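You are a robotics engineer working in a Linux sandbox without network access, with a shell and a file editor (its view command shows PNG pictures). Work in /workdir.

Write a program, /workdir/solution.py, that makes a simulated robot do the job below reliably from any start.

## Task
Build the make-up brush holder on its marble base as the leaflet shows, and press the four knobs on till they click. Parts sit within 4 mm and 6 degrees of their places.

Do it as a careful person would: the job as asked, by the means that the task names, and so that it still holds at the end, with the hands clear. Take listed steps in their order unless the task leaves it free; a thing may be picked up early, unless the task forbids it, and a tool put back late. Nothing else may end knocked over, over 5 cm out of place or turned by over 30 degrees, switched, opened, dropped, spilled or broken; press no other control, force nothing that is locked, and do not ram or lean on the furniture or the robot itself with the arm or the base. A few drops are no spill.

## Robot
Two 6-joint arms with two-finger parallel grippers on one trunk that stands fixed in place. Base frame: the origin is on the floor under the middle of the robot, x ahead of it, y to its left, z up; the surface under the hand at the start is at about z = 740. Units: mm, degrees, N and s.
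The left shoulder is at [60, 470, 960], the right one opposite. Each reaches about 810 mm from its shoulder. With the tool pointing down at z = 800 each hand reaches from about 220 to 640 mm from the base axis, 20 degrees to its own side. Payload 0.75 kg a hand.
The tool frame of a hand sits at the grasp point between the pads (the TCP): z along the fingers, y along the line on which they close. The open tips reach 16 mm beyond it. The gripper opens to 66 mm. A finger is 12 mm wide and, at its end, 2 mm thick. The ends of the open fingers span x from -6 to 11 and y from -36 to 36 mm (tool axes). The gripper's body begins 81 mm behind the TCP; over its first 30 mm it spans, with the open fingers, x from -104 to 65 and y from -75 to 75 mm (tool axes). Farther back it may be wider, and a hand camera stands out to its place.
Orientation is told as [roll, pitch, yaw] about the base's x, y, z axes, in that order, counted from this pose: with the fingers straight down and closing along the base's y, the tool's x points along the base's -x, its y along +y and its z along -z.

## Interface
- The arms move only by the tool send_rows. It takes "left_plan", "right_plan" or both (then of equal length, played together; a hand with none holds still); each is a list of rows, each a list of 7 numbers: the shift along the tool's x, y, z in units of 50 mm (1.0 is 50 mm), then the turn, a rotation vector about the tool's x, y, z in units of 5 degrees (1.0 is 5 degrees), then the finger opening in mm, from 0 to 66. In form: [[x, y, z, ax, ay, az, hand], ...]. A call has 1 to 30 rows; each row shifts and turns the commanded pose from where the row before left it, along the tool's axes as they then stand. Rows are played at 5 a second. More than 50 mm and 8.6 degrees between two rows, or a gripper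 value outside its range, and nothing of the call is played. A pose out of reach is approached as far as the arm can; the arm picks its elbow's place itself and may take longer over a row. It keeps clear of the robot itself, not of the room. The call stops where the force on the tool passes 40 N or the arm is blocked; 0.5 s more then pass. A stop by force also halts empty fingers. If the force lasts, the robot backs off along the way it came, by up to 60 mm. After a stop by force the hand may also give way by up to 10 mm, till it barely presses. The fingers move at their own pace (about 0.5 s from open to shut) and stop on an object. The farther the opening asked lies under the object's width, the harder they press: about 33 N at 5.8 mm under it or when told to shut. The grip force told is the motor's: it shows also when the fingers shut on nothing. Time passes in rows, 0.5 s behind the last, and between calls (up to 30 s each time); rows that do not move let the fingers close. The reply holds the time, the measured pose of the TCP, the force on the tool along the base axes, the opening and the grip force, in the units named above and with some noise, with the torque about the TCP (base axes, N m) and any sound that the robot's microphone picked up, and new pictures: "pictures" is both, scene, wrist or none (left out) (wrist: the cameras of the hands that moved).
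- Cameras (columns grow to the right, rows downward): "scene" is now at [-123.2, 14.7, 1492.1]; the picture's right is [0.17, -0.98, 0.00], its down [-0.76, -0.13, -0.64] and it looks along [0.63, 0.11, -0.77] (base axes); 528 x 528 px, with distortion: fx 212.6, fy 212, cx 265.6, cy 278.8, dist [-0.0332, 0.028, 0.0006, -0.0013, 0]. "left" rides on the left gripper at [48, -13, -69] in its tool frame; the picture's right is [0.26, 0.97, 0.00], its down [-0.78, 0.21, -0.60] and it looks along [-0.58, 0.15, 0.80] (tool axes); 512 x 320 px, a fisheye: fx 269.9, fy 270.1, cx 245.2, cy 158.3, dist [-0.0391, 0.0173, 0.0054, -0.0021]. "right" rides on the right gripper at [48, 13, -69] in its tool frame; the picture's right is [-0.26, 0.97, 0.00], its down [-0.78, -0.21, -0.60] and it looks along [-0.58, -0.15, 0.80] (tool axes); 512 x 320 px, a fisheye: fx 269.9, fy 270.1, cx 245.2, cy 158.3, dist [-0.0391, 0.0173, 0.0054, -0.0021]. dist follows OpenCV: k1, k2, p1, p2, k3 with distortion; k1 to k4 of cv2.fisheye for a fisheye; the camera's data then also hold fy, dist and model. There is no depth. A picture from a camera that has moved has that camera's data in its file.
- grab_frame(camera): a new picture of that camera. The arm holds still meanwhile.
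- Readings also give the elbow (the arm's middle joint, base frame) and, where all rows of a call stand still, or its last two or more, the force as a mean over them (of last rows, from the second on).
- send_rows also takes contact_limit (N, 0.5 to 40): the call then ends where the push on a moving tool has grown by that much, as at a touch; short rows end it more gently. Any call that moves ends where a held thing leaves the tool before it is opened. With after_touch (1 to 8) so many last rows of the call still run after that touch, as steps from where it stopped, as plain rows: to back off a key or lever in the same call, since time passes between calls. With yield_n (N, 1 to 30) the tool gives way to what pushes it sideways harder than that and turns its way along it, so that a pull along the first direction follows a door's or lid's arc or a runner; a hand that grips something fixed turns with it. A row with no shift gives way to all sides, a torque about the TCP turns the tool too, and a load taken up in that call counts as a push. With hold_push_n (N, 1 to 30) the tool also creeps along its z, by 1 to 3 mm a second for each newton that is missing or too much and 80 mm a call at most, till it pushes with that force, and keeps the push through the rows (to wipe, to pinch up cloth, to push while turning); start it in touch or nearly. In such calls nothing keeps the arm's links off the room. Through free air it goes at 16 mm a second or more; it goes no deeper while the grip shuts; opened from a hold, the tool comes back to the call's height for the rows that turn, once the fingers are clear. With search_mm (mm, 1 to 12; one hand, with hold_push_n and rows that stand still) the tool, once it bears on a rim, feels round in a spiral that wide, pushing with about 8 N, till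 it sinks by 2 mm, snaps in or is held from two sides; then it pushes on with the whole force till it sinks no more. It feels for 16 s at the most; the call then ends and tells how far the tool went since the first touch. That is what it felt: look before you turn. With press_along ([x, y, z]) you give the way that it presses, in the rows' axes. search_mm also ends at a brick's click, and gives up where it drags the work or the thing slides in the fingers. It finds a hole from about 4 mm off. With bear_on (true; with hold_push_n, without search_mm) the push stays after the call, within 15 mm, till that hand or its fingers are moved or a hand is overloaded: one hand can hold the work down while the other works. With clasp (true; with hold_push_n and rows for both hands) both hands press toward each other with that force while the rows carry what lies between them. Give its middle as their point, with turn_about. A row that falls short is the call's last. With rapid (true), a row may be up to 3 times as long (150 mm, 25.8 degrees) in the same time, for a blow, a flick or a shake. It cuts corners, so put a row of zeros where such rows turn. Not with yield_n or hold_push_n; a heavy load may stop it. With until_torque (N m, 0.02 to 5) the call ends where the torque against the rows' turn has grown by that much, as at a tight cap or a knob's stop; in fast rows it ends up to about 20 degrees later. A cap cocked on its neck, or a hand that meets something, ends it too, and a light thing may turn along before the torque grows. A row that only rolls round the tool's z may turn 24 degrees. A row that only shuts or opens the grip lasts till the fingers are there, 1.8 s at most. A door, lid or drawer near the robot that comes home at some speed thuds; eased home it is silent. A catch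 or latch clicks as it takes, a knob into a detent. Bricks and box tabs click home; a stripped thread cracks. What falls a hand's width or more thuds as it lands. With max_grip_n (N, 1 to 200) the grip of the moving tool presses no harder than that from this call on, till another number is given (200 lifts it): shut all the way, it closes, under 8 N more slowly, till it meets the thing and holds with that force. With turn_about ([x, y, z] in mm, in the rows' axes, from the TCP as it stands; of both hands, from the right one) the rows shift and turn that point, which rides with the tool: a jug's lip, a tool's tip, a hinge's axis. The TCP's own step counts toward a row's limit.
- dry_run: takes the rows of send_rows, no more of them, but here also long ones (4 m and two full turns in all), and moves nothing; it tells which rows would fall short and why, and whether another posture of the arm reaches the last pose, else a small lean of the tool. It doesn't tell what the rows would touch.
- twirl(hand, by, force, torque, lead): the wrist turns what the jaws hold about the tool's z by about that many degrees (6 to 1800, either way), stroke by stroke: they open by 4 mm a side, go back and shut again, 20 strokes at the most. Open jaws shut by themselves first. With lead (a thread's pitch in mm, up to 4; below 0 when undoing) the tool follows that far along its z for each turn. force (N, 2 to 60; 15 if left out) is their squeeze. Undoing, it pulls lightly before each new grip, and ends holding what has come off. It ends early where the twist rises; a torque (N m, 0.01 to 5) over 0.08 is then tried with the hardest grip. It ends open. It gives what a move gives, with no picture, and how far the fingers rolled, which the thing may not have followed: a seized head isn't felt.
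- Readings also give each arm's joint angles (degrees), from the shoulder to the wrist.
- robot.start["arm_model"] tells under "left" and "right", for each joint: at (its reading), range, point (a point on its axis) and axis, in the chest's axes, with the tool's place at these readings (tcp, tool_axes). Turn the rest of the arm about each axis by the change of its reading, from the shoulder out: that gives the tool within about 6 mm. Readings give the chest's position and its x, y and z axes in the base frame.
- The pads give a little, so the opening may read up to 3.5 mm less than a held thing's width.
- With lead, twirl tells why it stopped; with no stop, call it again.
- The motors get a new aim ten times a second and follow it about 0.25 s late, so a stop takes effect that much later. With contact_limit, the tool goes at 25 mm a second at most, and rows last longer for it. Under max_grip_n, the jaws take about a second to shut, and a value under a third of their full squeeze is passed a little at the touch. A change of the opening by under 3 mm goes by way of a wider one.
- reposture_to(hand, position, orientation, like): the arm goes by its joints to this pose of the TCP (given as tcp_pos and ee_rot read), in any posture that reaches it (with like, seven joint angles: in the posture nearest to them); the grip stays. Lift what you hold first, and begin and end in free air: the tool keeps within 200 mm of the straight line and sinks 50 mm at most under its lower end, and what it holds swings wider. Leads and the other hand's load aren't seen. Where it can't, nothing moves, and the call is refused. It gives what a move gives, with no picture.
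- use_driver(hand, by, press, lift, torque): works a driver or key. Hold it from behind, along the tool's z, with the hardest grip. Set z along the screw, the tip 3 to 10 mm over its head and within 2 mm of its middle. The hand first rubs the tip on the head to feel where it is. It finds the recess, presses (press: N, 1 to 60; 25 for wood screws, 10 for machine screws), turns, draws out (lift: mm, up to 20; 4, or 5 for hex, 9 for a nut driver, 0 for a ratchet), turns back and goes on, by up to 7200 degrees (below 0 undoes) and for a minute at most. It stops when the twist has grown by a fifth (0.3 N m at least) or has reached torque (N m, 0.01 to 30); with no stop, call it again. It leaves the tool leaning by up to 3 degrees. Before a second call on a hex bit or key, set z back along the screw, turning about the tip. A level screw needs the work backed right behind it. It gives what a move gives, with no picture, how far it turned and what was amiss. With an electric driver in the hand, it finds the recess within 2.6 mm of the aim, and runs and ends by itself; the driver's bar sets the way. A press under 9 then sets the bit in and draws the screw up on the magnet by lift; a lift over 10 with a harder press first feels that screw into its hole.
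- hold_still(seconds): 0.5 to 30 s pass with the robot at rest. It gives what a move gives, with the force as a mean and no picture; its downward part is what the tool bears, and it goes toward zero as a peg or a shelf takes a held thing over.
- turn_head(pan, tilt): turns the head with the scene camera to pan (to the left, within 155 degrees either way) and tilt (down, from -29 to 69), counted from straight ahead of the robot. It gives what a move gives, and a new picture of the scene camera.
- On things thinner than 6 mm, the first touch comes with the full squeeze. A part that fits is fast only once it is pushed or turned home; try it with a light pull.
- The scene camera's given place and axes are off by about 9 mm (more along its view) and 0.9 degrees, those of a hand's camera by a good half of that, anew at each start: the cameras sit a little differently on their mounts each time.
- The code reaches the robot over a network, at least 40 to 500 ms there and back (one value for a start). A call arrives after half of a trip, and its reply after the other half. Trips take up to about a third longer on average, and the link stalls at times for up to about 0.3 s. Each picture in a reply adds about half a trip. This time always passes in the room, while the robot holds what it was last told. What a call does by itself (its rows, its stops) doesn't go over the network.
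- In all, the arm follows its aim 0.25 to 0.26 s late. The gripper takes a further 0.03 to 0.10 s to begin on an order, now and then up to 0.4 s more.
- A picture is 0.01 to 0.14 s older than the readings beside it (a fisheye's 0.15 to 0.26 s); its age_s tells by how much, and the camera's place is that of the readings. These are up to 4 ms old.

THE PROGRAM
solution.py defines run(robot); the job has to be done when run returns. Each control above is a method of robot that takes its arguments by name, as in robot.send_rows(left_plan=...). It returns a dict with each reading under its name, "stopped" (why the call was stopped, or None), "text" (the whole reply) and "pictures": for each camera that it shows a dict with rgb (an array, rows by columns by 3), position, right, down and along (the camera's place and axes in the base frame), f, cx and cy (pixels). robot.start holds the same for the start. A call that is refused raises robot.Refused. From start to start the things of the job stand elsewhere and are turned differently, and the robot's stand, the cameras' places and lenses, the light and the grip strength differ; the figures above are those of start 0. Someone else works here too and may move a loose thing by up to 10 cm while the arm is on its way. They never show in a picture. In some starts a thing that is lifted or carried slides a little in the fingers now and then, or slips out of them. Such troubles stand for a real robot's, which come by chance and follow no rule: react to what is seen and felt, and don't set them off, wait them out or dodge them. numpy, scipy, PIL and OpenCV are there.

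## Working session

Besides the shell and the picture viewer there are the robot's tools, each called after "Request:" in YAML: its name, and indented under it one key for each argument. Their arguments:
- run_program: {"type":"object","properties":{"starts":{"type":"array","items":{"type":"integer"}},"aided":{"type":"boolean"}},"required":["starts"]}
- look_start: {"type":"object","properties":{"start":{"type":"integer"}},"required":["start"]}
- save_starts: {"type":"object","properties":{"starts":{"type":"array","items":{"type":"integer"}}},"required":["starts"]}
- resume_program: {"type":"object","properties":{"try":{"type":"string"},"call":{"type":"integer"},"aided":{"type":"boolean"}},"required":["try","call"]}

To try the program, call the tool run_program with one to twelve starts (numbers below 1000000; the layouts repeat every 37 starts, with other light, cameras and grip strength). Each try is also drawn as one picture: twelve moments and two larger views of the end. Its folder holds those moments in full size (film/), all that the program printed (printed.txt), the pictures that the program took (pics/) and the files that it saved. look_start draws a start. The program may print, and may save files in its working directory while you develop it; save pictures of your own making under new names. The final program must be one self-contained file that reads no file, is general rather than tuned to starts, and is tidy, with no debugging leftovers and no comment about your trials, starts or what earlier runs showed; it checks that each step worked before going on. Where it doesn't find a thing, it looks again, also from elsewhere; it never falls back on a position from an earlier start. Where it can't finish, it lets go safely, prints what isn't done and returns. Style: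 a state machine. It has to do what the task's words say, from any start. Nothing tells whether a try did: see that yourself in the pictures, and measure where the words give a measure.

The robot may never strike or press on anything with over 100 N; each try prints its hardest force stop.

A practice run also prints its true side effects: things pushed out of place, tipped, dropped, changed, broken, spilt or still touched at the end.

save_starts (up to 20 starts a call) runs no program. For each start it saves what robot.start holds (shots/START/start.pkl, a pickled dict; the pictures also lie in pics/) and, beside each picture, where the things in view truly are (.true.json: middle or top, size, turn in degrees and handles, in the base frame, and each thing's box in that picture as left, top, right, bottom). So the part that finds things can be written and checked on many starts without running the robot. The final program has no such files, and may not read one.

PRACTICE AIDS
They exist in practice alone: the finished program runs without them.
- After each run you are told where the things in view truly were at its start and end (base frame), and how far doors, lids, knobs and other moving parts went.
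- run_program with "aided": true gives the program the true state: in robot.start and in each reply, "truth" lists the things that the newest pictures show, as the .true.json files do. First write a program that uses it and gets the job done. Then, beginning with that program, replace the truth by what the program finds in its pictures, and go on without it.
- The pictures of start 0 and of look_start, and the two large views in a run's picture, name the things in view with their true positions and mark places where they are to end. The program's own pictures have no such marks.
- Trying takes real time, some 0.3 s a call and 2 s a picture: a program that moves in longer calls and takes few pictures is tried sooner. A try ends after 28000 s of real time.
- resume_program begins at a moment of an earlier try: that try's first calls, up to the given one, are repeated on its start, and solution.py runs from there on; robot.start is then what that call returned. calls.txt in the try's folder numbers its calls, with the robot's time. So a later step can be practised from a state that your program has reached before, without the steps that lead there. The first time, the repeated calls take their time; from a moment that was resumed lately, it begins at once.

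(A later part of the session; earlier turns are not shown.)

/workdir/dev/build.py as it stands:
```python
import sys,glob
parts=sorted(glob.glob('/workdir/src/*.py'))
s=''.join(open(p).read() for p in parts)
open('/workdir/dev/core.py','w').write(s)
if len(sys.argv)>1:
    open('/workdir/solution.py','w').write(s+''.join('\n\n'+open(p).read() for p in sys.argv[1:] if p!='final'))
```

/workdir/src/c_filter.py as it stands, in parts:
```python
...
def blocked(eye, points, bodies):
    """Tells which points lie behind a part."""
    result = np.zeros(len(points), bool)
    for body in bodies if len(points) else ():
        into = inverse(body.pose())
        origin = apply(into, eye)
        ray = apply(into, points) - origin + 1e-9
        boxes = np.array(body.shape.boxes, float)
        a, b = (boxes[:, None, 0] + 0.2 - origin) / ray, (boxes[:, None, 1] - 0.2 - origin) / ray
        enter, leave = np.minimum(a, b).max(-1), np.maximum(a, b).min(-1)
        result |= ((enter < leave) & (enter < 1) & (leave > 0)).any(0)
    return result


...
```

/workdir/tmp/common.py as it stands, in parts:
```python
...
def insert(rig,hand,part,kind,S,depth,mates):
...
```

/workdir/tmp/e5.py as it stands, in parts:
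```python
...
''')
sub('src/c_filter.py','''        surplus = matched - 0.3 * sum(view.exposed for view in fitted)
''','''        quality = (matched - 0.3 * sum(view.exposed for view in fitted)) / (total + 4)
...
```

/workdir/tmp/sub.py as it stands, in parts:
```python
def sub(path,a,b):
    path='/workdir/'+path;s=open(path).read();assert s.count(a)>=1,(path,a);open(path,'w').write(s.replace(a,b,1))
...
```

```bash
cd /workdir; cat tmp/dbg.py tmp/s.py tmp/x_post.py tmp/sub.py tmp/ck.py
```

```text
import pickle,time,sys,types,io,os,traceback
np.set_printoptions(precision=1,suppress=True,linewidth=200)
LOG=[];ROBOT=[None];CALL0=[0];DRY=[0];NV=[0]
_F=open('log.txt','w')
def note(*a):print(*a,file=_F,flush=True)
def ncall():return CALL0[0]+len(LOG)+DRY[0]
def now():return '[%d %.0fs]'%(ncall(),LOG[-1]['reply']['t'] if LOG else 0)
_call=Rig.call
def _logged(self,name,**a):
    r=_call(self,name,**a)
    LOG.append(dict(n=ncall()+1,name=name,args=a,reply={k:v for k,v in r.items() if k!='pictures'},aim={h.side:h.aim for h in self.hands},pose={h.side:h.pose() for h in self.hands}))
    if r.get('heard') or r['stopped']:note(now(),'HEARD',r.get('heard'),'STOP',r['stopped'])
    for h in self.hands:
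        if h.load and r[h.side+'_gripper_force']<12:note(now(),'WEAK',h.load.name,r[h.side+'_gripper_force'],h.width,h.pose()[:3,3])
    return r
Rig.call=_logged
class _P(pickle.Pickler):
    def persistent_id(self,o):
        if o is ROBOT[0]:return 'robot'
        if isinstance(o,type) and o.__module__==__name__:return 'c:'+o.__name__
        if isinstance(o,Kind):return 'c:'+[k for k in('BASE','WHITE','TEAL','POST','PANE','FRAME','KNOB') if globals()[k] is o][0]
        if isinstance(o,BaseException):return 's:'+str(o)
class _U(pickle.Unpickler):
    def persistent_load(self,i):return ROBOT[0] if i=='robot' else i[2:] if i[0]=='s' else globals()[i[2:]]
def checkpoint(obj,name):
    _P(open('ck_%04d.pkl'%ncall(),'wb')).dump((obj,name,ncall(),NV[0]))
def restore(path):
    obj,name,CALL0[0],NV[0]=_U(open(path,'rb')).load();return obj,name
_can=Hand.can_play
def _cp(self,a):
    DRY[0]+=1;ok=_can(self,a)
    if not ok:note('  dry run refused',self.side,self.chain.forward(a[-1])[:3,3])
    return ok
Hand.can_play=_cp
def variant(tag):
    os.makedirs('/tmp/var',exist_ok=True)
    for k in range(99):
        try:os.mkdir('/tmp/var/%s_%d'%(tag,k));return k
        except FileExistsError:pass
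def draw(view,s=2):
    im=cv2.resize(view.pic['rgb'][...,::-1].copy(),None,fx=s,fy=s,interpolation=cv2.INTER_CUBIC)
    if view.fitted:
        uv,share,sl=view.edges(view.fitted);uv=uv[:,:2]
        for p,sh in zip(uv,share):cv2.circle(im,tuple(int(v) for v in ((p+.5)*s-.5)*16),10,(0,255,0) if sh>0.04 else (255,128,0),-1,cv2.LINE_AA,4)
    cv2.imwrite('v%03d.jpg'%view.nv,im[::-1,::-1])
_look=Rig.look
def _llook(self,*hands):
    vs=_look(self,*hands)
    for v,h in zip(vs,hands):v.nv=NV[0];NV[0]+=1;v.who=h.side[0];v.fitted=[];draw(v)
    return vs
Rig.look=_llook
FITS=[];SEEN=[]
_fit=View.fit
def _lfit(self,bodies,*a,**k):
    ok=_fit(self,bodies,*a,**k)
    if bodies[0].name=='tool':note('calib',ok,'%.2f'%self.support);return ok
    self.fitted+=[b for b in bodies if b not in self.fitted]
    FITS.append('%s%s%.2f/%d'%(self.who,':' if ok else '!',self.support,self.exposed));return ok
View.fit=_lfit
_confirm=confirm
def confirm(views,body,*a,**k):
    FITS.clear();r=_confirm(views,body,*a,**k)
    SEEN.append('%s %s %s;'%(body.name.split()[0][:5],{1:'',False:'ABSENT',None:'hid'}.get(r,'#%s'%r),' '.join(FITS[:12])));SEEN[0]=SEEN[0] if SEEN[0][0]=='v' else 'v%d '%views[0].nv+SEEN[0]
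    for v in views:draw(v)
    return r
def flush():
    if SEEN:note('      ',*SEEN);SEEN.clear()
_locate=locate
def locate(c,body,*a,**k):
    FITS.clear();r=_locate(c,body,*a,**k);draw(c.view);flush();note('   locate v%d'%c.view.nv,body.name,r,*FITS,*((body.place(),round(yaw_of(body.pose()))) if r else ()));return r
def foff(f,p=(0,0,0)):return np.r_[apply(f.pose(),p)-p,turn_of(f.pose()[:3,:3])].round(1)
def logged(cls,name,after):
    old=getattr(cls,name)
    def new(self,*a,**k):
        r=old(self,*a,**k);flush();note(now(),name,*after(self,r,a));return r
    setattr(cls,name,new)
def spread(b,o):
    A=adjoint(inverse(b.pose()))@(b.slope()-o.slope());return np.sqrt(np.maximum(np.diag(A@b.belief.cov@A.T),0))
for _n in('look','hover','press','trace'):logged(Fitter,_n,lambda f,r,a,n=_n:(foff(f),)+((spread(f.part,f.base)[:3],*[twist_of(inverse(m.seat)@m.local) for m in f.mates[:2]]) if n=='look' else ()))
logged(Build,'note_knobs',lambda b,r,a:[k.place()[:2].round() for k in b.loose(KNOB)])
logged(Build,'slide_base',lambda b,r,a:(a[0].side,'goal',a[2][:2,3],round(yaw_of(a[2]))))
logged(Build,'restage',lambda b,r,a:(a[0].name,a[0].place(),round(lean_of(a[0].pose()))))
logged(Hunt,'find',lambda h,r,a:(h.part.name,r,h.part.centre(),h.part.pose()[:3,2].round(2).tolist()))
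_pick=pick
def pick(hand,part,g):
    note(now(),'pick',part.name,hand.side,part.place(),'lean',round(lean_of(part.pose())),'tilt',round(lean_of(g@frame(R=DOWN))));_pick(hand,part,g);flush()
def wrap_state(name):
    old=getattr(Build,name)
    def new(self):
        flush();note(now(),'==',name,*([self.fitter.kind.name,self.fitter.attempts] if name in('seat','release') else []))
        if name in('fetch','carry','recover','place_base','search'):checkpoint(self,name)
        try:r=old(self)
        except Exception as e:flush();note(now(),'TROUBLE',repr(e));raise
        if name=='check':flush();note('   left at',twist_of(inverse(self.part.seat)@self.part.local))
        return r
    setattr(Build,name,new)
for _n in STATES if 'STATES' in globals() else ('wake','survey','place_base','fetch','carry','seat','release','check','recover','search','carry_on','change_view','give_up','finish','rescue'):
    if hasattr(Build,_n):wrap_state(_n)
RESUME=None
def run(robot):
    ROBOT[0]=robot
    try:
        if RESUME:
            b,name=restore(RESUME);b.wake=getattr(b,name)
            for h in b.rig.hands:h.read(robot.start)
        else:b=Build(robot)
        b.run()
    except Exception:flush();note(traceback.format_exc()[-900:]);print('CRASH')
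    finally:pickle.dump(LOG,open('log.pkl','wb'));note(now(),'END cpu %.0f'%time.process_time())
import sys,re,glob
# one line per run: attempts per part, troubles
for d in sorted(glob.glob('runs/%s_start*'%sys.argv[1]),key=lambda s:int(s.split('start')[1])):
    out=[];last=None
    for l in open(d+'/log.txt'):
        t=re.match(r'\[(\d+) (\d+)s\] (.*)',l)
        if l.startswith('VARIANT'):out.append(l.strip())
        if 'Traceback' in l or 'Error' in l:out.append('CRASH '+l.strip()[:80])
        if not t:continue
        n,s,r=t.groups();o=None
        if r.startswith('== release'):w=r.split();o={'white':'W','teal':'T','post':'P','pink':'p','top':'F','knob':'K'}[w[2]]+w[-1]
        elif r.startswith('TROUBLE'):o='<%s>'%r[17:-2].replace('the ','')[:44]
        elif r.startswith('WEAK'):o='WEAK'
        elif r.startswith('HEARD') and 'snap' not in r:o=r[:60]
        elif r.startswith('slide_base'):o='slide'
        elif r.startswith('restage'):o='mv'
        elif r.startswith('find'):o='hunt'+('' if 'True' in r else '-')
        elif r.startswith('== search'):o='search'
        elif r.startswith('DROP'):o=r[:20]
        elif r.startswith('END'):o='END %ss'%s
        if o and o==last and o[0] in '<W' and len(o)>3:out[-1]+='+'
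        elif o:out.append(o+('@'+n if o[0] in '<H' or o=='WEAK' else ''));last=o
    print(d[5:],' '.join(out))
ORDER[:]=[POST]*4+[WHITE,TEAL]+[PANE]*4+[FRAME]+[KNOB]*4
V=[0]
_drag0=Fitter.drag
def drag(self,X,corner,way,depth):
    if V[0]==0:return _drag0(self,X,corner,way,depth)
    rim=self.height(corner)
    X=raised(rim-apply(X,corner)[2])@X
    for force in (0.5,1.1,1.8,2.6):
        if V[0]==1:
            self.press(X,step=9,push=force*unit(way)-1.5*UP)
            if self.height(corner)>rim-1.6:self.press(raised(-depth)@X,step=9,push=force*unit(way))
        else:self.press(frame(0.4*force*unit(way*(1,1,0)))@X,raised(1-depth)@X,step=1.2,push=force*unit(way)-1.0*UP)
        if self.height(corner)<rim-1.6:return True
        if (apply(self.pose(),corner)-apply(X,corner))@unit(way)>2.5:break
    return False
Fitter.drag=drag
_carry=Build.carry;_fetch=Build.fetch
def carry(self):
    r=_carry(self);f=self.fitter
    k=len(self.built(POST))+int(self.rig.robot.start['left_tcp_pos'][0])
    for j in range(3):
        V[0]=(k+j)%3;n=ncall()
        note(now(),'== seat post 0')
        seat_post(f,0);f.look(slide=0.8);ok=f.seated()
        note(now(),'== release' if ok else '== fail','post RESULT',V[0],ok,ncall()-n,j)
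        if j==2 and ok:return self.release
        f.lift(SOCKET_DEPTH+8)
    V[0]=2
    return r
Build.carry=carry
def fetch(self):
    if not getattr(self,'fake',0):
        self.fake=1
        self.rig.add('cross',block_shape(((-38.5,-1.5,0),(38.5,1.5,76)),((-1.5,-38.5,0),(1.5,38.5,76)))).put(self.base,np.eye(4),np.zeros(6))
    return _fetch(self) if self.due() is POST else self.finish
Build.fetch=fetch
def sub(path,a,b):
    path='/workdir/'+path;s=open(path).read();assert s.count(a)>=1,(path,a);open(path,'w').write(s.replace(a,b,1))
def cut(path,a,b,new):
    path='/workdir/'+path;s=open(path).read();i=s.index(a);j=s.index(b,i) if b else len(s);open(path,'w').write(s[:i]+new+s[j:])
import sys,os,glob,pickle;sys.path.insert(0,'/workdir')
os.chdir('/workdir/tmp')
import solution as S
from solution import *
class Fake:
    Refused=type('Refused',(Exception,),{})
    def dry_run(self,**k):return {'text':'every row is in reach'}
S.ROBOT[0]=Fake()
def load(run,n):
    fs=sorted(glob.glob(f'/workdir/runs/{run}/ck_*.pkl'));f=[f for f in fs if int(f[-8:-4])<=n][-1]
    b,name=S.restore(f);print(f[-11:],name);return b
import json
def replay(b,run,n):
    """sets the hands' readings to those of call n and returns views of that call's pictures"""
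    L={e['n']:e for e in pickle.load(open(f'/workdir/runs/{run}/log.pkl','rb'))}
    for h in b.rig.hands:h.read(L[n]['reply'])
    vs=[];num=sorted({int(os.path.basename(f).split('_')[0]) for f in glob.glob(f'/workdir/runs/{run}/pics/*.png')})[1:]
    n=num[[k for k in L if L[k]['args'].get('pictures')=='wrist'].index(n)]
    for h in b.rig.hands:
        p=f'/workdir/runs/{run}/pics/{n:03d}_{h.side}'
        if os.path.exists(p+'.png'):
            pic=json.load(open(p+'.json'));pic['rgb']=cv2.imread(p+'.png')[...,::-1].copy()
            v=View(pic,h.camera,b.rig.obstacles(),b.rig.hulls(h));v.nv=900+len(vs);v.who=h.side[0];v.fitted=[];vs.append(v)
    return vs
def zoom(v,body,name,half=40,s=10):
    c=v.pixels(apply(body.pose(),body.shape.cloud().mean(0)));x0,y0=(c-half).astype(int)
    im=np.pad(v.pic['rgb'][...,::-1],((half*2,)*2,(half*2,)*2,(0,0)))[y0+2*half:y0+4*half,x0+2*half:x0+4*half]
    im=cv2.resize(im.copy(),None,fx=s,fy=s,interpolation=cv2.INTER_CUBIC)
    m,share,sl=v.edges([body]);off,mer=v.peaks(m,4);uv,n=m[:,:2],m[:,2:4]
    for p,nn,o,m in zip(uv,n,off,mer):
        P=lambda q:tuple(int(a) for a in (q-(x0,y0)+.5)*s)
        cv2.circle(im,P(p),2,(0,255,0),-1)
        for oo,mm in zip(o,m):
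            if mm>0.15:cv2.circle(im,P(p+nn*oo),2,(0,0,255) if mm>.5 else (255,0,0),-1)
    cv2.imwrite(name,(255*(im[::-1,::-1]/255.)**.75).astype(np.uint8))
```

Request:
run_program:
  starts: [3,6,12,48,10,13,14,15,16,17,18,8]

```text
start 3: the program ran to its end; ended at 6 s after 5 calls; force stops 0; side effects: none; picture: runs/021_start3/film.png
truly, at the start (base frame, mm): marble base middle [436.0, 72.0, 748.0], turned -49.0 degrees; pink pane middle [431.0, 402.0, 795.0], turned 2.0 degrees; pink pane middle [432.0, 362.0, 795.0], turned 2.0 degrees; pink pane middle [434.0, 322.0, 795.0], turned 2.0 degrees; pink pane middle [435.0, 282.0, 795.0], turned 2.0 degrees; white divider middle [437.0, 242.0, 793.0], turned 2.0 degrees; teal divider middle [439.0, 202.0, 793.0], turned 2.0 degrees; grooved post middle [535.0, -81.0, 808.0], turned -90.0 degrees; grooved post middle [535.0, -137.0, 808.0], turned -90.0 degrees; grooved post middle [535.0, -193.0, 808.0], turned -90.0 degrees; grooved post middle [535.0, -249.0, 808.0], turned -90.0 degrees; top frame middle [435.0, -110.0, 764.0], turned -90.0 degrees; pearl knob middle [294.0, 109.0, 749.0], turned 92.0 degrees; pearl knob middle [447.0, -299.0, 749.0], turned -44.0 degrees; pearl knob middle [650.0, -65.0, 749.0], turned 28.0 degrees; pearl knob middle [573.0, -41.0, 749.0], turned 112.0 degrees
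truly, at the end (base frame, mm): marble base middle [436.0, 72.0, 748.0], turned -49.0 degrees; pink pane middle [431.0, 402.0, 795.0], turned 2.0 degrees; pink pane middle [432.0, 362.0, 795.0], turned 2.0 degrees; pink pane middle [434.0, 322.0, 795.0], turned 2.0 degrees; pink pane middle [435.0, 282.0, 795.0], turned 2.0 degrees; white divider middle [437.0, 242.0, 793.0], turned 2.0 degrees; teal divider middle [439.0, 202.0, 793.0], turned 2.0 degrees; grooved post middle [535.0, -81.0, 808.0], turned -90.0 degrees; grooved post middle [535.0, -137.0, 808.0], turned -90.0 degrees; grooved post middle [535.0, -193.0, 808.0], turned -90.0 degrees; grooved post middle [535.0, -249.0, 808.0], turned -90.0 degrees; top frame middle [435.0, -110.0, 764.0], turned -90.0 degrees; pearl knob middle [294.0, 109.0, 749.0], turned 92.0 degrees; pearl knob middle [447.0, -299.0, 749.0], turned -44.0 degrees; pearl knob middle [650.0, -65.0, 749.0], turned 28.0 degrees; pearl knob middle [573.0, -41.0, 749.0], turned 112.0 degrees
CRASH

start 6: the program ran to its end; ended at 5 s after 5 calls; force stops 0; side effects: none; picture: runs/021_start6/film.png
truly, at the start (base frame, mm): marble base middle [395.0, 82.0, 748.0], turned -111.0 degrees; pink pane middle [336.0, 413.0, 795.0], turned -1.0 degrees; pink pane middle [335.0, 373.0, 795.0], turned -1.0 degrees; pink pane middle [334.0, 333.0, 795.0], turned -1.0 degrees; pink pane middle [333.0, 293.0, 795.0], turned -1.0 degrees; white divider middle [333.0, 253.0, 793.0], turned -1.0 degrees; teal divider middle [332.0, 213.0, 793.0], turned -1.0 degrees; grooved post middle [435.0, -81.0, 808.0], turned -90.0 degrees; grooved post middle [435.0, -137.0, 808.0], turned -90.0 degrees; grooved post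 middle [435.0, -193.0, 808.0], turned -90.0 degrees; grooved post middle [435.0, -249.0, 808.0], turned -90.0 degrees; top frame middle [335.0, -110.0, 764.0], turned -90.0 degrees; pearl knob middle [530.0, -165.0, 749.0], turned -141.0 degrees; pearl knob middle [409.0, -28.0, 749.0], turned 76.0 degrees; pearl knob middle [263.0, 30.0, 749.0], turned -19.0 degrees; pearl knob middle [280.0, -234.0, 758.0], turned -79.0 degrees
truly, at the end (base frame, mm): marble base middle [395.0, 82.0, 748.0], turned -111.0 degrees; pink pane middle [336.0, 413.0, 795.0], turned -1.0 degrees; pink pane middle [335.0, 373.0, 795.0], turned -1.0 degrees; pink pane middle [334.0, 333.0, 795.0], turned -1.0 degrees; pink pane middle [333.0, 293.0, 795.0], turned -1.0 degrees; white divider middle [333.0, 253.0, 793.0], turned -1.0 degrees; teal divider middle [332.0, 213.0, 793.0], turned -1.0 degrees; grooved post middle [435.0, -81.0, 808.0], turned -90.0 degrees; grooved post middle [435.0, -137.0, 808.0], turned -90.0 degrees; grooved post middle [435.0, -193.0, 808.0], turned -90.0 degrees; grooved post middle [435.0, -249.0, 808.0], turned -90.0 degrees; top frame middle [335.0, -110.0, 764.0], turned -90.0 degrees; pearl knob middle [530.0, -165.0, 749.0], turned -141.0 degrees; pearl knob middle [409.0, -28.0, 749.0], turned 76.0 degrees; pearl knob middle [263.0, 30.0, 749.0], turned -19.0 degrees; pearl knob middle [280.0, -234.0, 758.0], turned -79.0 degrees
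CRASH

start 12: the program ran to its end; ended at 5 s after 5 calls; force stops 0; side effects: none; picture: runs/021_start12/film.png
truly, at the start (base frame, mm): marble base middle [486.0, 68.0, 748.0], turned -98.0 degrees; pink pane middle [537.0, 418.0, 795.0], turned 0.0 degrees; pink pane middle [538.0, 378.0, 795.0], turned 0.0 degrees; pink pane middle [538.0, 338.0, 795.0], turned 0.0 degrees; pink pane middle [538.0, 298.0, 795.0], turned 0.0 degrees; white divider middle [539.0, 259.0, 793.0], turned 0.0 degrees; teal divider middle [539.0, 219.0, 793.0], turned 0.0 degrees; grooved post middle [585.0, -81.0, 808.0], turned -90.0 degrees; grooved post middle [585.0, -137.0, 808.0], turned -90.0 degrees; grooved post middle [585.0, -193.0, 808.0], turned -90.0 degrees; grooved post middle [585.0, -249.0, 808.0], turned -90.0 degrees; top frame middle [485.0, -110.0, 764.0], turned -90.0 degrees; pearl knob middle [329.0, 22.0, 749.0], turned -167.0 degrees; pearl knob middle [652.0, 74.0, 749.0], turned -82.0 degrees; pearl knob middle [383.0, -171.0, 749.0], turned 31.0 degrees; pane board middle [538.0, 317.0, 752.0], turned -90.0 degrees
truly, at the end (base frame, mm): marble base middle [486.0, 68.0, 748.0], turned -98.0 degrees; pink pane middle [537.0, 418.0, 795.0], turned 0.0 degrees; pink pane middle [538.0, 378.0, 795.0], turned 0.0 degrees; pink pane middle [538.0, 338.0, 795.0], turned 0.0 degrees; pink pane middle [538.0, 298.0, 795.0], turned 0.0 degrees; white divider middle [539.0, 259.0, 793.0], turned 0.0 degrees; teal divider middle [539.0, 219.0, 793.0], turned 0.0 degrees; grooved post middle [585.0, -81.0, 808.0], turned -90.0 degrees; grooved post middle [585.0, -137.0, 808.0], turned -90.0 degrees; grooved post middle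 [585.0, -193.0, 808.0], turned -90.0 degrees; grooved post middle [585.0, -249.0, 808.0], turned -90.0 degrees; top frame middle [485.0, -110.0, 764.0], turned -90.0 degrees; pearl knob middle [329.0, 22.0, 749.0], turned -167.0 degrees; pearl knob middle [652.0, -205.0, 749.0], turned -107.0 degrees; pearl knob middle [652.0, 74.0, 749.0], turned -82.0 degrees; pearl knob middle [383.0, -171.0, 749.0], turned 31.0 degrees
CRASH

start 48: the program ran to its end; ended at 6 s after 5 calls; force stops 0; side effects: none; picture: runs/021_start48/film.png
truly, at the start (base frame, mm): marble base middle [511.0, 82.0, 748.0], turned 22.0 degrees; pink pane middle [444.0, 412.0, 795.0], turned 3.0 degrees; pink pane middle [446.0, 372.0, 795.0], turned 3.0 degrees; pink pane middle [449.0, 332.0, 795.0], turned 3.0 degrees; pink pane middle [451.0, 292.0, 795.0], turned 3.0 degrees; white divider middle [453.0, 252.0, 793.0], turned 3.0 degrees; teal divider middle [455.0, 212.0, 793.0], turned 3.0 degrees; grooved post middle [535.0, -81.0, 808.0], turned -90.0 degrees; grooved post middle [535.0, -137.0, 808.0], turned -90.0 degrees; grooved post middle [535.0, -193.0, 808.0], turned -90.0 degrees; grooved post middle [535.0, -249.0, 808.0], turned -90.0 degrees; top frame middle [435.0, -110.0, 764.0], turned -90.0 degrees; pearl knob middle [716.0, -210.0, 749.0], turned 45.0 degrees; pearl knob middle [480.0, -341.0, 749.0], turned 171.0 degrees; pearl knob middle [314.0, -58.0, 749.0], turned 106.0 degrees; post board middle [463.0, -165.0, 751.0], turned -90.0 degrees
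truly, at the end (base frame, mm): marble base middle [511.0, 82.0, 748.0], turned 22.0 degrees; pink pane middle [444.0, 412.0, 795.0], turned 3.0 degrees; pink pane middle [446.0, 372.0, 795.0], turned 3.0 degrees; pink pane middle [449.0, 332.0, 795.0], turned 3.0 degrees; pink pane middle [451.0, 292.0, 795.0], turned 3.0 degrees; white divider middle [453.0, 252.0, 793.0], turned 3.0 degrees; teal divider middle [455.0, 212.0, 793.0], turned 3.0 degrees; grooved post middle [535.0, -81.0, 808.0], turned -90.0 degrees; grooved post middle [535.0, -137.0, 808.0], turned -90.0 degrees; grooved post middle [535.0, -193.0, 808.0], turned -90.0 degrees; grooved post middle [535.0, -249.0, 808.0], turned -90.0 degrees; top frame middle [435.0, -110.0, 764.0], turned -90.0 degrees; pearl knob middle [716.0, -210.0, 749.0], turned 45.0 degrees; pearl knob middle [480.0, -341.0, 749.0], turned 171.0 degrees; pearl knob middle [314.0, -58.0, 749.0], turned 106.0 degrees; pane board middle [450.0, 311.0, 752.0], turned -87.0 degrees
CRASH

start 10: the program ran to its end; ended at 5 s after 5 calls; force stops 0; side effects: none; picture: runs/021_start10/film.png
truly, at the start (base frame, mm): marble base middle [380.0, 77.0, 748.0], turned 158.0 degrees; pink pane middle [396.0, 409.0, 795.0], turned 12.0 degrees; pink pane middle [404.0, 370.0, 795.0], turned 12.0 degrees; pink pane middle [413.0, 331.0, 795.0], turned 12.0 degrees; pink pane middle [421.0, 292.0, 795.0], turned 12.0 degrees; white divider middle [429.0, 253.0, 793.0], turned 12.0 degrees; teal divider middle [437.0, 214.0, 793.0], turned 12.0 degrees; grooved post middle [538.0, -79.0, 808.0], turned -90.0 degrees; grooved post middle [538.0, -135.0, 808.0], turned -90.0 degrees; grooved post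 middle [539.0, -191.0, 808.0], turned -90.0 degrees; grooved post middle [539.0, -247.0, 808.0], turned -90.0 degrees; top frame middle [438.0, -108.0, 764.0], turned -90.0 degrees; pearl knob middle [353.0, -273.0, 749.0], turned 170.0 degrees; pearl knob middle [606.0, -90.0, 749.0], turned 153.0 degrees; pearl knob middle [523.0, -277.0, 758.0], turned -178.0 degrees; pearl knob middle [283.0, -135.0, 749.0], turned -16.0 degrees
truly, at the end (base frame, mm): marble base middle [380.0, 77.0, 748.0], turned 158.0 degrees; pink pane middle [396.0, 409.0, 795.0], turned 12.0 degrees; pink pane middle [404.0, 370.0, 795.0], turned 12.0 degrees; pink pane middle [413.0, 331.0, 795.0], turned 12.0 degrees; pink pane middle [421.0, 292.0, 795.0], turned 12.0 degrees; white divider middle [429.0, 253.0, 793.0], turned 12.0 degrees; teal divider middle [437.0, 214.0, 793.0], turned 12.0 degrees; grooved post middle [538.0, -79.0, 808.0], turned -90.0 degrees; grooved post middle [538.0, -135.0, 808.0], turned -90.0 degrees; grooved post middle [539.0, -191.0, 808.0], turned -90.0 degrees; grooved post middle [539.0, -247.0, 808.0], turned -90.0 degrees; top frame middle [438.0, -108.0, 764.0], turned -90.0 degrees; pearl knob middle [353.0, -273.0, 749.0], turned 170.0 degrees; pearl knob middle [523.0, -277.0, 758.0], turned -178.0 degrees; pearl knob middle [283.0, -135.0, 749.0], turned -16.0 degrees; pane board middle [417.0, 310.0, 752.0], turned -78.0 degrees
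CRASH

start 13: the program ran to its end; ended at 6 s after 5 calls; force stops 0; side effects: none; picture: runs/021_start13/film.png
truly, at the start (base frame, mm): marble base middle [399.0, 74.0, 748.0], turned -116.0 degrees; pink pane middle [395.0, 413.0, 795.0], turned 12.0 degrees; pink pane middle [403.0, 374.0, 795.0], turned 12.0 degrees; pink pane middle [412.0, 335.0, 795.0], turned 12.0 degrees; pink pane middle [421.0, 296.0, 795.0], turned 12.0 degrees; white divider middle [429.0, 257.0, 793.0], turned 12.0 degrees; teal divider middle [438.0, 218.0, 793.0], turned 12.0 degrees; grooved post middle [535.0, -81.0, 808.0], turned -90.0 degrees; grooved post middle [535.0, -137.0, 808.0], turned -90.0 degrees; grooved post middle [535.0, -193.0, 808.0], turned -90.0 degrees; grooved post middle [535.0, -249.0, 808.0], turned -90.0 degrees; top frame middle [435.0, -110.0, 764.0], turned -90.0 degrees; pearl knob middle [683.0, -293.0, 749.0], turned 169.0 degrees; pearl knob middle [546.0, -42.0, 758.0], turned 145.0 degrees; pearl knob middle [296.0, -209.0, 749.0], turned -103.0 degrees; pearl knob middle [340.0, -246.0, 749.0], turned 106.0 degrees
truly, at the end (base frame, mm): marble base middle [399.0, 74.0, 748.0], turned -116.0 degrees; pink pane middle [395.0, 413.0, 795.0], turned 12.0 degrees; pink pane middle [403.0, 374.0, 795.0], turned 12.0 degrees; pink pane middle [412.0, 335.0, 795.0], turned 12.0 degrees; pink pane middle [421.0, 296.0, 795.0], turned 12.0 degrees; white divider middle [429.0, 257.0, 793.0], turned 12.0 degrees; teal divider middle [438.0, 218.0, 793.0], turned 12.0 degrees; grooved post middle [535.0, -81.0, 808.0], turned -90.0 degrees; grooved post middle [535.0, -137.0, 808.0], turned -90.0 degrees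; grooved post middle [535.0, -193.0, 808.0], turned -90.0 degrees; grooved post middle [535.0, -249.0, 808.0], turned -90.0 degrees; top frame middle [435.0, -110.0, 764.0], turned -90.0 degrees; pearl knob middle [683.0, -293.0, 749.0], turned 169.0 degrees; pearl knob middle [546.0, -42.0, 758.0], turned 145.0 degrees; pearl knob middle [296.0, -209.0, 749.0], turned -103.0 degrees; pearl knob middle [340.0, -246.0, 749.0], turned 106.0 degrees
CRASH

start 14: the program ran to its end; ended at 6 s after 5 calls; force stops 0; side effects: none; picture: runs/021_start14/film.png
truly, at the start (base frame, mm): marble base middle [535.0, 90.0, 748.0], turned -78.0 degrees; pink pane middle [484.0, 415.0, 795.0], turned 10.0 degrees; pink pane middle [491.0, 376.0, 795.0], turned 10.0 degrees; pink pane middle [498.0, 336.0, 795.0], turned 10.0 degrees; pink pane middle [506.0, 297.0, 795.0], turned 10.0 degrees; white divider middle [513.0, 258.0, 793.0], turned 10.0 degrees; teal divider middle [520.0, 219.0, 793.0], turned 10.0 degrees; grooved post middle [535.0, -81.0, 808.0], turned -90.0 degrees; grooved post middle [535.0, -137.0, 808.0], turned -90.0 degrees; grooved post middle [535.0, -193.0, 808.0], turned -90.0 degrees; grooved post middle [535.0, -249.0, 808.0], turned -90.0 degrees; top frame middle [435.0, -110.0, 764.0], turned -90.0 degrees; pearl knob middle [280.0, 105.0, 749.0], turned 157.0 degrees; pearl knob middle [510.0, -287.0, 758.0], turned -152.0 degrees; pearl knob middle [325.0, -265.0, 749.0], turned -8.0 degrees; post board middle [463.0, -165.0, 751.0], turned -90.0 degrees
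truly, at the end (base frame, mm): marble base middle [535.0, 90.0, 748.0], turned -78.0 degrees; pink pane middle [484.0, 415.0, 795.0], turned 10.0 degrees; pink pane middle [491.0, 376.0, 795.0], turned 10.0 degrees; pink pane middle [498.0, 336.0, 795.0], turned 10.0 degrees; pink pane middle [506.0, 297.0, 795.0], turned 10.0 degrees; white divider middle [513.0, 258.0, 793.0], turned 10.0 degrees; teal divider middle [520.0, 219.0, 793.0], turned 10.0 degrees; grooved post middle [535.0, -81.0, 808.0], turned -90.0 degrees; grooved post middle [535.0, -137.0, 808.0], turned -90.0 degrees; grooved post middle [535.0, -193.0, 808.0], turned -90.0 degrees; grooved post middle [535.0, -249.0, 808.0], turned -90.0 degrees; top frame middle [435.0, -110.0, 764.0], turned -90.0 degrees; pearl knob middle [280.0, 105.0, 749.0], turned 157.0 degrees; pearl knob middle [510.0, -287.0, 758.0], turned -152.0 degrees; pearl knob middle [325.0, -265.0, 749.0], turned -8.0 degrees; pearl knob middle [637.0, -169.0, 749.0], turned 113.0 degrees
CRASH

start 15: the program ran to its end; ended at 6 s after 5 calls; force stops 0; side effects: none; picture: runs/021_start15/film.png
truly, at the start (base frame, mm): marble base middle [459.0, 75.0, 748.0], turned -79.0 degrees; pink pane middle [426.0, 401.0, 795.0], turned 20.0 degrees; pink pane middle [440.0, 364.0, 795.0], turned 20.0 degrees; pink pane middle [453.0, 326.0, 795.0], turned 20.0 degrees; pink pane middle [467.0, 288.0, 795.0], turned 20.0 degrees; white divider middle [480.0, 251.0, 793.0], turned 20.0 degrees; teal divider middle [494.0, 213.0, 793.0], turned 20.0 degrees; grooved post middle [516.0, -78.0, 808.0], turned -89.0 degrees; grooved post middle [516.0, -134.0, 808.0], turned -89.0 degrees; grooved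 post middle [517.0, -190.0, 808.0], turned -89.0 degrees; grooved post middle [517.0, -246.0, 808.0], turned -89.0 degrees; top frame middle [416.0, -108.0, 764.0], turned -89.0 degrees; pearl knob middle [505.0, -357.0, 749.0], turned -1.0 degrees; pearl knob middle [291.0, -311.0, 749.0], turned 0.0 degrees; pearl knob middle [601.0, 76.0, 749.0], turned 161.0 degrees; pearl knob middle [631.0, -138.0, 749.0], turned 8.0 degrees
truly, at the end (base frame, mm): marble base middle [459.0, 75.0, 748.0], turned -79.0 degrees; pink pane middle [426.0, 401.0, 795.0], turned 20.0 degrees; pink pane middle [440.0, 364.0, 795.0], turned 20.0 degrees; pink pane middle [453.0, 326.0, 795.0], turned 20.0 degrees; pink pane middle [467.0, 288.0, 795.0], turned 20.0 degrees; white divider middle [480.0, 251.0, 793.0], turned 20.0 degrees; teal divider middle [494.0, 213.0, 793.0], turned 20.0 degrees; grooved post middle [516.0, -78.0, 808.0], turned -89.0 degrees; grooved post middle [516.0, -134.0, 808.0], turned -89.0 degrees; grooved post middle [517.0, -190.0, 808.0], turned -89.0 degrees; grooved post middle [517.0, -246.0, 808.0], turned -89.0 degrees; top frame middle [416.0, -108.0, 764.0], turned -89.0 degrees; pearl knob middle [505.0, -357.0, 749.0], turned -1.0 degrees; pearl knob middle [291.0, -311.0, 749.0], turned 0.0 degrees; pearl knob middle [601.0, 76.0, 749.0], turned 161.0 degrees; pearl knob middle [631.0, -138.0, 749.0], turned 8.0 degrees
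CRASH

start 16: the program ran to its end; ended at 7 s after 5 calls; force stops 0; side effects: none; picture: runs/021_start16/film.png
truly, at the start (base frame, mm): marble base middle [414.0, 182.0, 748.0], turned 54.0 degrees; pink pane middle [484.0, 516.0, 795.0], turned -10.0 degrees; pink pane middle [477.0, 477.0, 795.0], turned -10.0 degrees; pink pane middle [470.0, 437.0, 795.0], turned -10.0 degrees; pink pane middle [464.0, 398.0, 795.0], turned -10.0 degrees; white divider middle [457.0, 359.0, 793.0], turned -10.0 degrees; teal divider middle [450.0, 319.0, 793.0], turned -10.0 degrees; grooved post middle [507.0, 17.0, 808.0], turned -90.0 degrees; grooved post middle [507.0, -39.0, 808.0], turned -90.0 degrees; grooved post middle [508.0, -95.0, 808.0], turned -90.0 degrees; grooved post middle [508.0, -151.0, 808.0], turned -90.0 degrees; top frame middle [407.0, -13.0, 764.0], turned -90.0 degrees; pearl knob middle [564.0, -4.0, 749.0], turned 148.0 degrees; pearl knob middle [294.0, 86.0, 749.0], turned 30.0 degrees; pearl knob middle [452.0, -231.0, 749.0], turned 152.0 degrees; post board middle [435.0, -68.0, 751.0], turned -90.0 degrees
truly, at the end (base frame, mm): marble base middle [414.0, 182.0, 748.0], turned 54.0 degrees; pink pane middle [484.0, 516.0, 795.0], turned -10.0 degrees; pink pane middle [477.0, 477.0, 795.0], turned -10.0 degrees; pink pane middle [470.0, 437.0, 795.0], turned -10.0 degrees; pink pane middle [464.0, 398.0, 795.0], turned -10.0 degrees; white divider middle [457.0, 359.0, 793.0], turned -10.0 degrees; teal divider middle [450.0, 319.0, 793.0], turned -10.0 degrees; grooved post middle [507.0, 17.0, 808.0], turned -90.0 degrees; grooved post middle [507.0, -39.0, 808.0], turned -90.0 degrees;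 grooved post middle [508.0, -95.0, 808.0], turned -90.0 degrees; grooved post middle [508.0, -151.0, 808.0], turned -90.0 degrees; top frame middle [407.0, -13.0, 764.0], turned -90.0 degrees; pearl knob middle [551.0, 237.0, 749.0], turned 135.0 degrees; pearl knob middle [294.0, 86.0, 749.0], turned 30.0 degrees; pearl knob middle [452.0, -231.0, 749.0], turned 152.0 degrees; pane board middle [467.0, 417.0, 752.0], turned -100.0 degrees
CRASH

start 17: the program ran to its end; ended at 6 s after 5 calls; force stops 0; side effects: none; picture: runs/021_start17/film.png
truly, at the start (base frame, mm): marble base middle [519.0, 119.0, 748.0], turned -71.0 degrees; pink pane middle [414.0, 461.0, 795.0], turned 11.0 degrees; pink pane middle [422.0, 422.0, 795.0], turned 11.0 degrees; pink pane middle [430.0, 383.0, 795.0], turned 11.0 degrees; pink pane middle [437.0, 343.0, 795.0], turned 11.0 degrees; white divider middle [445.0, 304.0, 793.0], turned 11.0 degrees; teal divider middle [453.0, 265.0, 793.0], turned 11.0 degrees; grooved post middle [429.0, -42.0, 808.0], turned -85.0 degrees; grooved post middle [433.0, -98.0, 808.0], turned -85.0 degrees; grooved post middle [438.0, -154.0, 808.0], turned -85.0 degrees; grooved post middle [443.0, -209.0, 808.0], turned -85.0 degrees; top frame middle [331.0, -79.0, 764.0], turned -85.0 degrees; pearl knob middle [361.0, 31.0, 749.0], turned -121.0 degrees; pearl knob middle [628.0, -212.0, 749.0], turned -155.0 degrees; pearl knob middle [573.0, -67.0, 749.0], turned 41.0 degrees; pearl knob middle [440.0, -337.0, 749.0], turned 139.0 degrees
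truly, at the end (base frame, mm): marble base middle [519.0, 119.0, 748.0], turned -71.0 degrees; pink pane middle [414.0, 461.0, 795.0], turned 11.0 degrees; pink pane middle [422.0, 422.0, 795.0], turned 11.0 degrees; pink pane middle [430.0, 383.0, 795.0], turned 11.0 degrees; pink pane middle [437.0, 343.0, 795.0], turned 11.0 degrees; white divider middle [445.0, 304.0, 793.0], turned 11.0 degrees; teal divider middle [453.0, 265.0, 793.0], turned 11.0 degrees; grooved post middle [429.0, -42.0, 808.0], turned -85.0 degrees; grooved post middle [433.0, -98.0, 808.0], turned -85.0 degrees; grooved post middle [438.0, -154.0, 808.0], turned -85.0 degrees; grooved post middle [443.0, -209.0, 808.0], turned -85.0 degrees; top frame middle [331.0, -79.0, 764.0], turned -85.0 degrees; pearl knob middle [361.0, 31.0, 749.0], turned -121.0 degrees; pearl knob middle [628.0, -212.0, 749.0], turned -155.0 degrees; pearl knob middle [440.0, -337.0, 749.0], turned 139.0 degrees; pane board middle [434.0, 362.0, 752.0], turned -79.0 degrees
CRASH

start 18: the program ran to its end; ended at 5 s after 5 calls; force stops 0; side effects: none; picture: runs/021_start18/film.png
truly, at the start (base frame, mm): marble base middle [557.0, 82.0, 748.0], turned 177.0 degrees; pink pane middle [440.0, 419.0, 795.0], turned -4.0 degrees; pink pane middle [437.0, 379.0, 795.0], turned -4.0 degrees; pink pane middle [435.0, 339.0, 795.0], turned -4.0 degrees; pink pane middle [432.0, 299.0, 795.0], turned -4.0 degrees; white divider middle [429.0, 259.0, 793.0], turned -4.0 degrees; teal divider middle [426.0, 219.0, 793.0], turned -4.0 degrees; grooved post middle [483.0, -70.0, 808.0], turned -83.0 degrees; grooved post middle [490.0, -126.0, 808.0], turned -83.0 degrees; grooved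 post middle [498.0, -181.0, 808.0], turned -83.0 degrees; grooved post middle [505.0, -237.0, 808.0], turned -83.0 degrees; top frame middle [388.0, -112.0, 764.0], turned -83.0 degrees; pearl knob middle [304.0, -336.0, 749.0], turned -169.0 degrees; pearl knob middle [457.0, -187.0, 758.0], turned 118.0 degrees; pearl knob middle [565.0, -439.0, 749.0], turned -27.0 degrees; pearl knob middle [393.0, -222.0, 758.0], turned 159.0 degrees
truly, at the end (base frame, mm): marble base middle [557.0, 82.0, 748.0], turned 177.0 degrees; pink pane middle [440.0, 419.0, 795.0], turned -4.0 degrees; pink pane middle [437.0, 379.0, 795.0], turned -4.0 degrees; pink pane middle [435.0, 339.0, 795.0], turned -4.0 degrees; pink pane middle [432.0, 299.0, 795.0], turned -4.0 degrees; white divider middle [429.0, 259.0, 793.0], turned -4.0 degrees; teal divider middle [426.0, 219.0, 793.0], turned -4.0 degrees; grooved post middle [483.0, -70.0, 808.0], turned -83.0 degrees; grooved post middle [490.0, -126.0, 808.0], turned -83.0 degrees; grooved post middle [498.0, -181.0, 808.0], turned -83.0 degrees; grooved post middle [505.0, -237.0, 808.0], turned -83.0 degrees; top frame middle [388.0, -112.0, 764.0], turned -83.0 degrees; pearl knob middle [304.0, -336.0, 749.0], turned -169.0 degrees; pearl knob middle [457.0, -187.0, 758.0], turned 118.0 degrees; pearl knob middle [565.0, -439.0, 749.0], turned -27.0 degrees; pearl knob middle [393.0, -222.0, 758.0], turned 159.0 degrees
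CRASH

start 8: the program ran to its end; ended at 6 s after 5 calls; force stops 0; side effects: none; picture: runs/021_start8/film.png
truly, at the start (base frame, mm): marble base middle [401.0, 81.0, 748.0], turned 76.0 degrees; pink pane middle [461.0, 405.0, 795.0], turned 4.0 degrees; pink pane middle [464.0, 365.0, 795.0], turned 4.0 degrees; pink pane middle [467.0, 326.0, 795.0], turned 4.0 degrees; pink pane middle [470.0, 286.0, 795.0], turned 4.0 degrees; white divider middle [473.0, 246.0, 793.0], turned 4.0 degrees; teal divider middle [476.0, 206.0, 793.0], turned 4.0 degrees; grooved post middle [534.0, -72.0, 808.0], turned -91.0 degrees; grooved post middle [533.0, -128.0, 808.0], turned -91.0 degrees; grooved post middle [532.0, -184.0, 808.0], turned -91.0 degrees; grooved post middle [531.0, -240.0, 808.0], turned -91.0 degrees; top frame middle [434.0, -99.0, 764.0], turned -91.0 degrees; pearl knob middle [513.0, -298.0, 749.0], turned 84.0 degrees; pearl knob middle [294.0, 63.0, 749.0], turned 154.0 degrees; pearl knob middle [355.0, -297.0, 749.0], turned -130.0 degrees; pearl knob middle [555.0, 81.0, 749.0], turned -121.0 degrees
truly, at the end (base frame, mm): marble base middle [401.0, 81.0, 748.0], turned 76.0 degrees; pink pane middle [461.0, 405.0, 795.0], turned 4.0 degrees; pink pane middle [464.0, 365.0, 795.0], turned 4.0 degrees; pink pane middle [467.0, 326.0, 795.0], turned 4.0 degrees; pink pane middle [470.0, 286.0, 795.0], turned 4.0 degrees; white divider middle [473.0, 246.0, 793.0], turned 4.0 degrees; teal divider middle [476.0, 206.0, 793.0], turned 4.0 degrees; grooved post middle [534.0, -72.0, 808.0], turned -91.0 degrees; grooved post middle [533.0, -128.0, 808.0], turned -91.0 degrees; grooved post middle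 [532.0, -184.0, 808.0], turned -91.0 degrees; grooved post middle [531.0, -240.0, 808.0], turned -91.0 degrees; top frame middle [434.0, -99.0, 764.0], turned -91.0 degrees; pearl knob middle [513.0, -298.0, 749.0], turned 84.0 degrees; pearl knob middle [294.0, 63.0, 749.0], turned 154.0 degrees; pearl knob middle [355.0, -297.0, 749.0], turned -130.0 degrees; pearl knob middle [555.0, 81.0, 749.0], turned -121.0 degrees
CRASH
```

```bash
cd /workdir; cat runs/021_start3/log.txt
```

```text
[0 0s] == wake
[2 4s] == survey
[5 6s] TROUBLE IndexError('too many indices for array: array is 1-dimensional, but 2 were indexed')
 "solution.py", line 1204, in calibrate
    hand.calibrated = View(pic, hand.camera, [], self.hulls(hand, fingers=False)).fit([hand.tool], need=0.6)
                      ~~~~~~~~~~~~~~~~~~~~~~~~~~~~~~~~~~~~~~~~~~~~~~~~~~~~~~~~~~~~~~~^^^^^^^^^^^^^^^^^^^^^^^
  File "solution.py", line 2444, in _lfit
    ok=_fit(self,bodies,*a,**k)
  File "solution.py", line 749, in fit
    marks, share, slope = self.edges(bodies)
                          ~~~~~~~~~~^^^^^^^^
  File "solution.py", line 665, in edges
    keep[keep] = ~blocked(C[:3, 3], r[keep, :3], {*self.bodies, *bodies})
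                  ~~~~~~~^^^^^^^^^^^^^^^^^^^^^^^^^^^^^^^^^^^^^^^^^^^^^^^^
  File "solution.py", line 606, in blocked
    a, b = (boxes[:, None, 0] + 0.2 - origin) / ray, (boxes[:, None, 1] - 0.2 - origin) / ray
            ~~~~~^^^^^^^^^^^^
IndexError: too many indices for array: array is 1-dimensional, but 2 were indexed

[5 6s] END cpu 0
```

```bash
cd /workdir; python - <<'E'
import sys;sys.path.insert(0,'tmp')
from sub import *
sub('src/c_filter.py',"        boxes = np.array(body.shape.boxes, float)\n        a, b = (boxes","        boxes = np.reshape(body.shape.boxes, (-1, 2, 3))\n        a, b = (boxes")
E
python dev/build.py tmp/dbg.py
```

```text
(no output)
```

Request:
run_program:
  starts: [3]

```text
start 3: the program ran to its end; ended at 971 s after 616 calls; force stops 0; side effects: none; picture: runs/022_start3/film.png
truly, at the start (base frame, mm): marble base middle [436.0, 72.0, 748.0], turned -49.0 degrees; pink pane middle [431.0, 402.0, 795.0], turned 2.0 degrees; pink pane middle [432.0, 362.0, 795.0], turned 2.0 degrees; pink pane middle [434.0, 322.0, 795.0], turned 2.0 degrees; pink pane middle [435.0, 282.0, 795.0], turned 2.0 degrees; white divider middle [437.0, 242.0, 793.0], turned 2.0 degrees; teal divider middle [439.0, 202.0, 793.0], turned 2.0 degrees; grooved post middle [535.0, -81.0, 808.0], turned -90.0 degrees; grooved post middle [535.0, -137.0, 808.0], turned -90.0 degrees; grooved post middle [535.0, -193.0, 808.0], turned -90.0 degrees; grooved post middle [535.0, -249.0, 808.0], turned -90.0 degrees; top frame middle [435.0, -110.0, 764.0], turned -90.0 degrees; pearl knob middle [294.0, 109.0, 749.0], turned 92.0 degrees; pearl knob middle [447.0, -299.0, 749.0], turned -44.0 degrees; pearl knob middle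 [650.0, -65.0, 749.0], turned 28.0 degrees; pearl knob middle [573.0, -41.0, 749.0], turned 112.0 degrees
truly, at the end (base frame, mm): marble base middle [387.0, 48.0, 748.0], turned -7.0 degrees; pink pane middle [393.0, 91.0, 799.0], turned -8.0 degrees; pink pane middle [344.0, 54.0, 799.0], turned -97.0 degrees; pink pane middle [432.0, 43.0, 799.0], turned -97.0 degrees; pink pane middle [382.0, 4.0, 799.0], turned -7.0 degrees; white divider middle [388.0, 47.0, 793.0], turned -7.0 degrees; teal divider middle [388.0, 47.0, 793.0], turned 83.0 degrees; grooved post middle [437.0, 86.0, 801.0], turned -7.0 degrees; grooved post middle [349.0, 97.0, 801.0], turned -97.0 degrees; grooved post middle [426.0, -1.0, 801.0], turned -9.0 degrees; grooved post middle [339.0, 9.0, 801.0], turned -97.0 degrees; top frame middle [388.0, 48.0, 844.0], turned 174.0 degrees; pearl knob middle [294.0, 109.0, 749.0], turned 92.0 degrees; pearl knob middle [447.0, -299.0, 749.0], turned -44.0 degrees; pearl knob middle [437.0, 86.0, 856.0], turned 40.0 degrees; pearl knob middle [579.0, -38.0, 749.0], turned 128.0 degrees
Not done (the knob would not go in): knob, knob, knob
```

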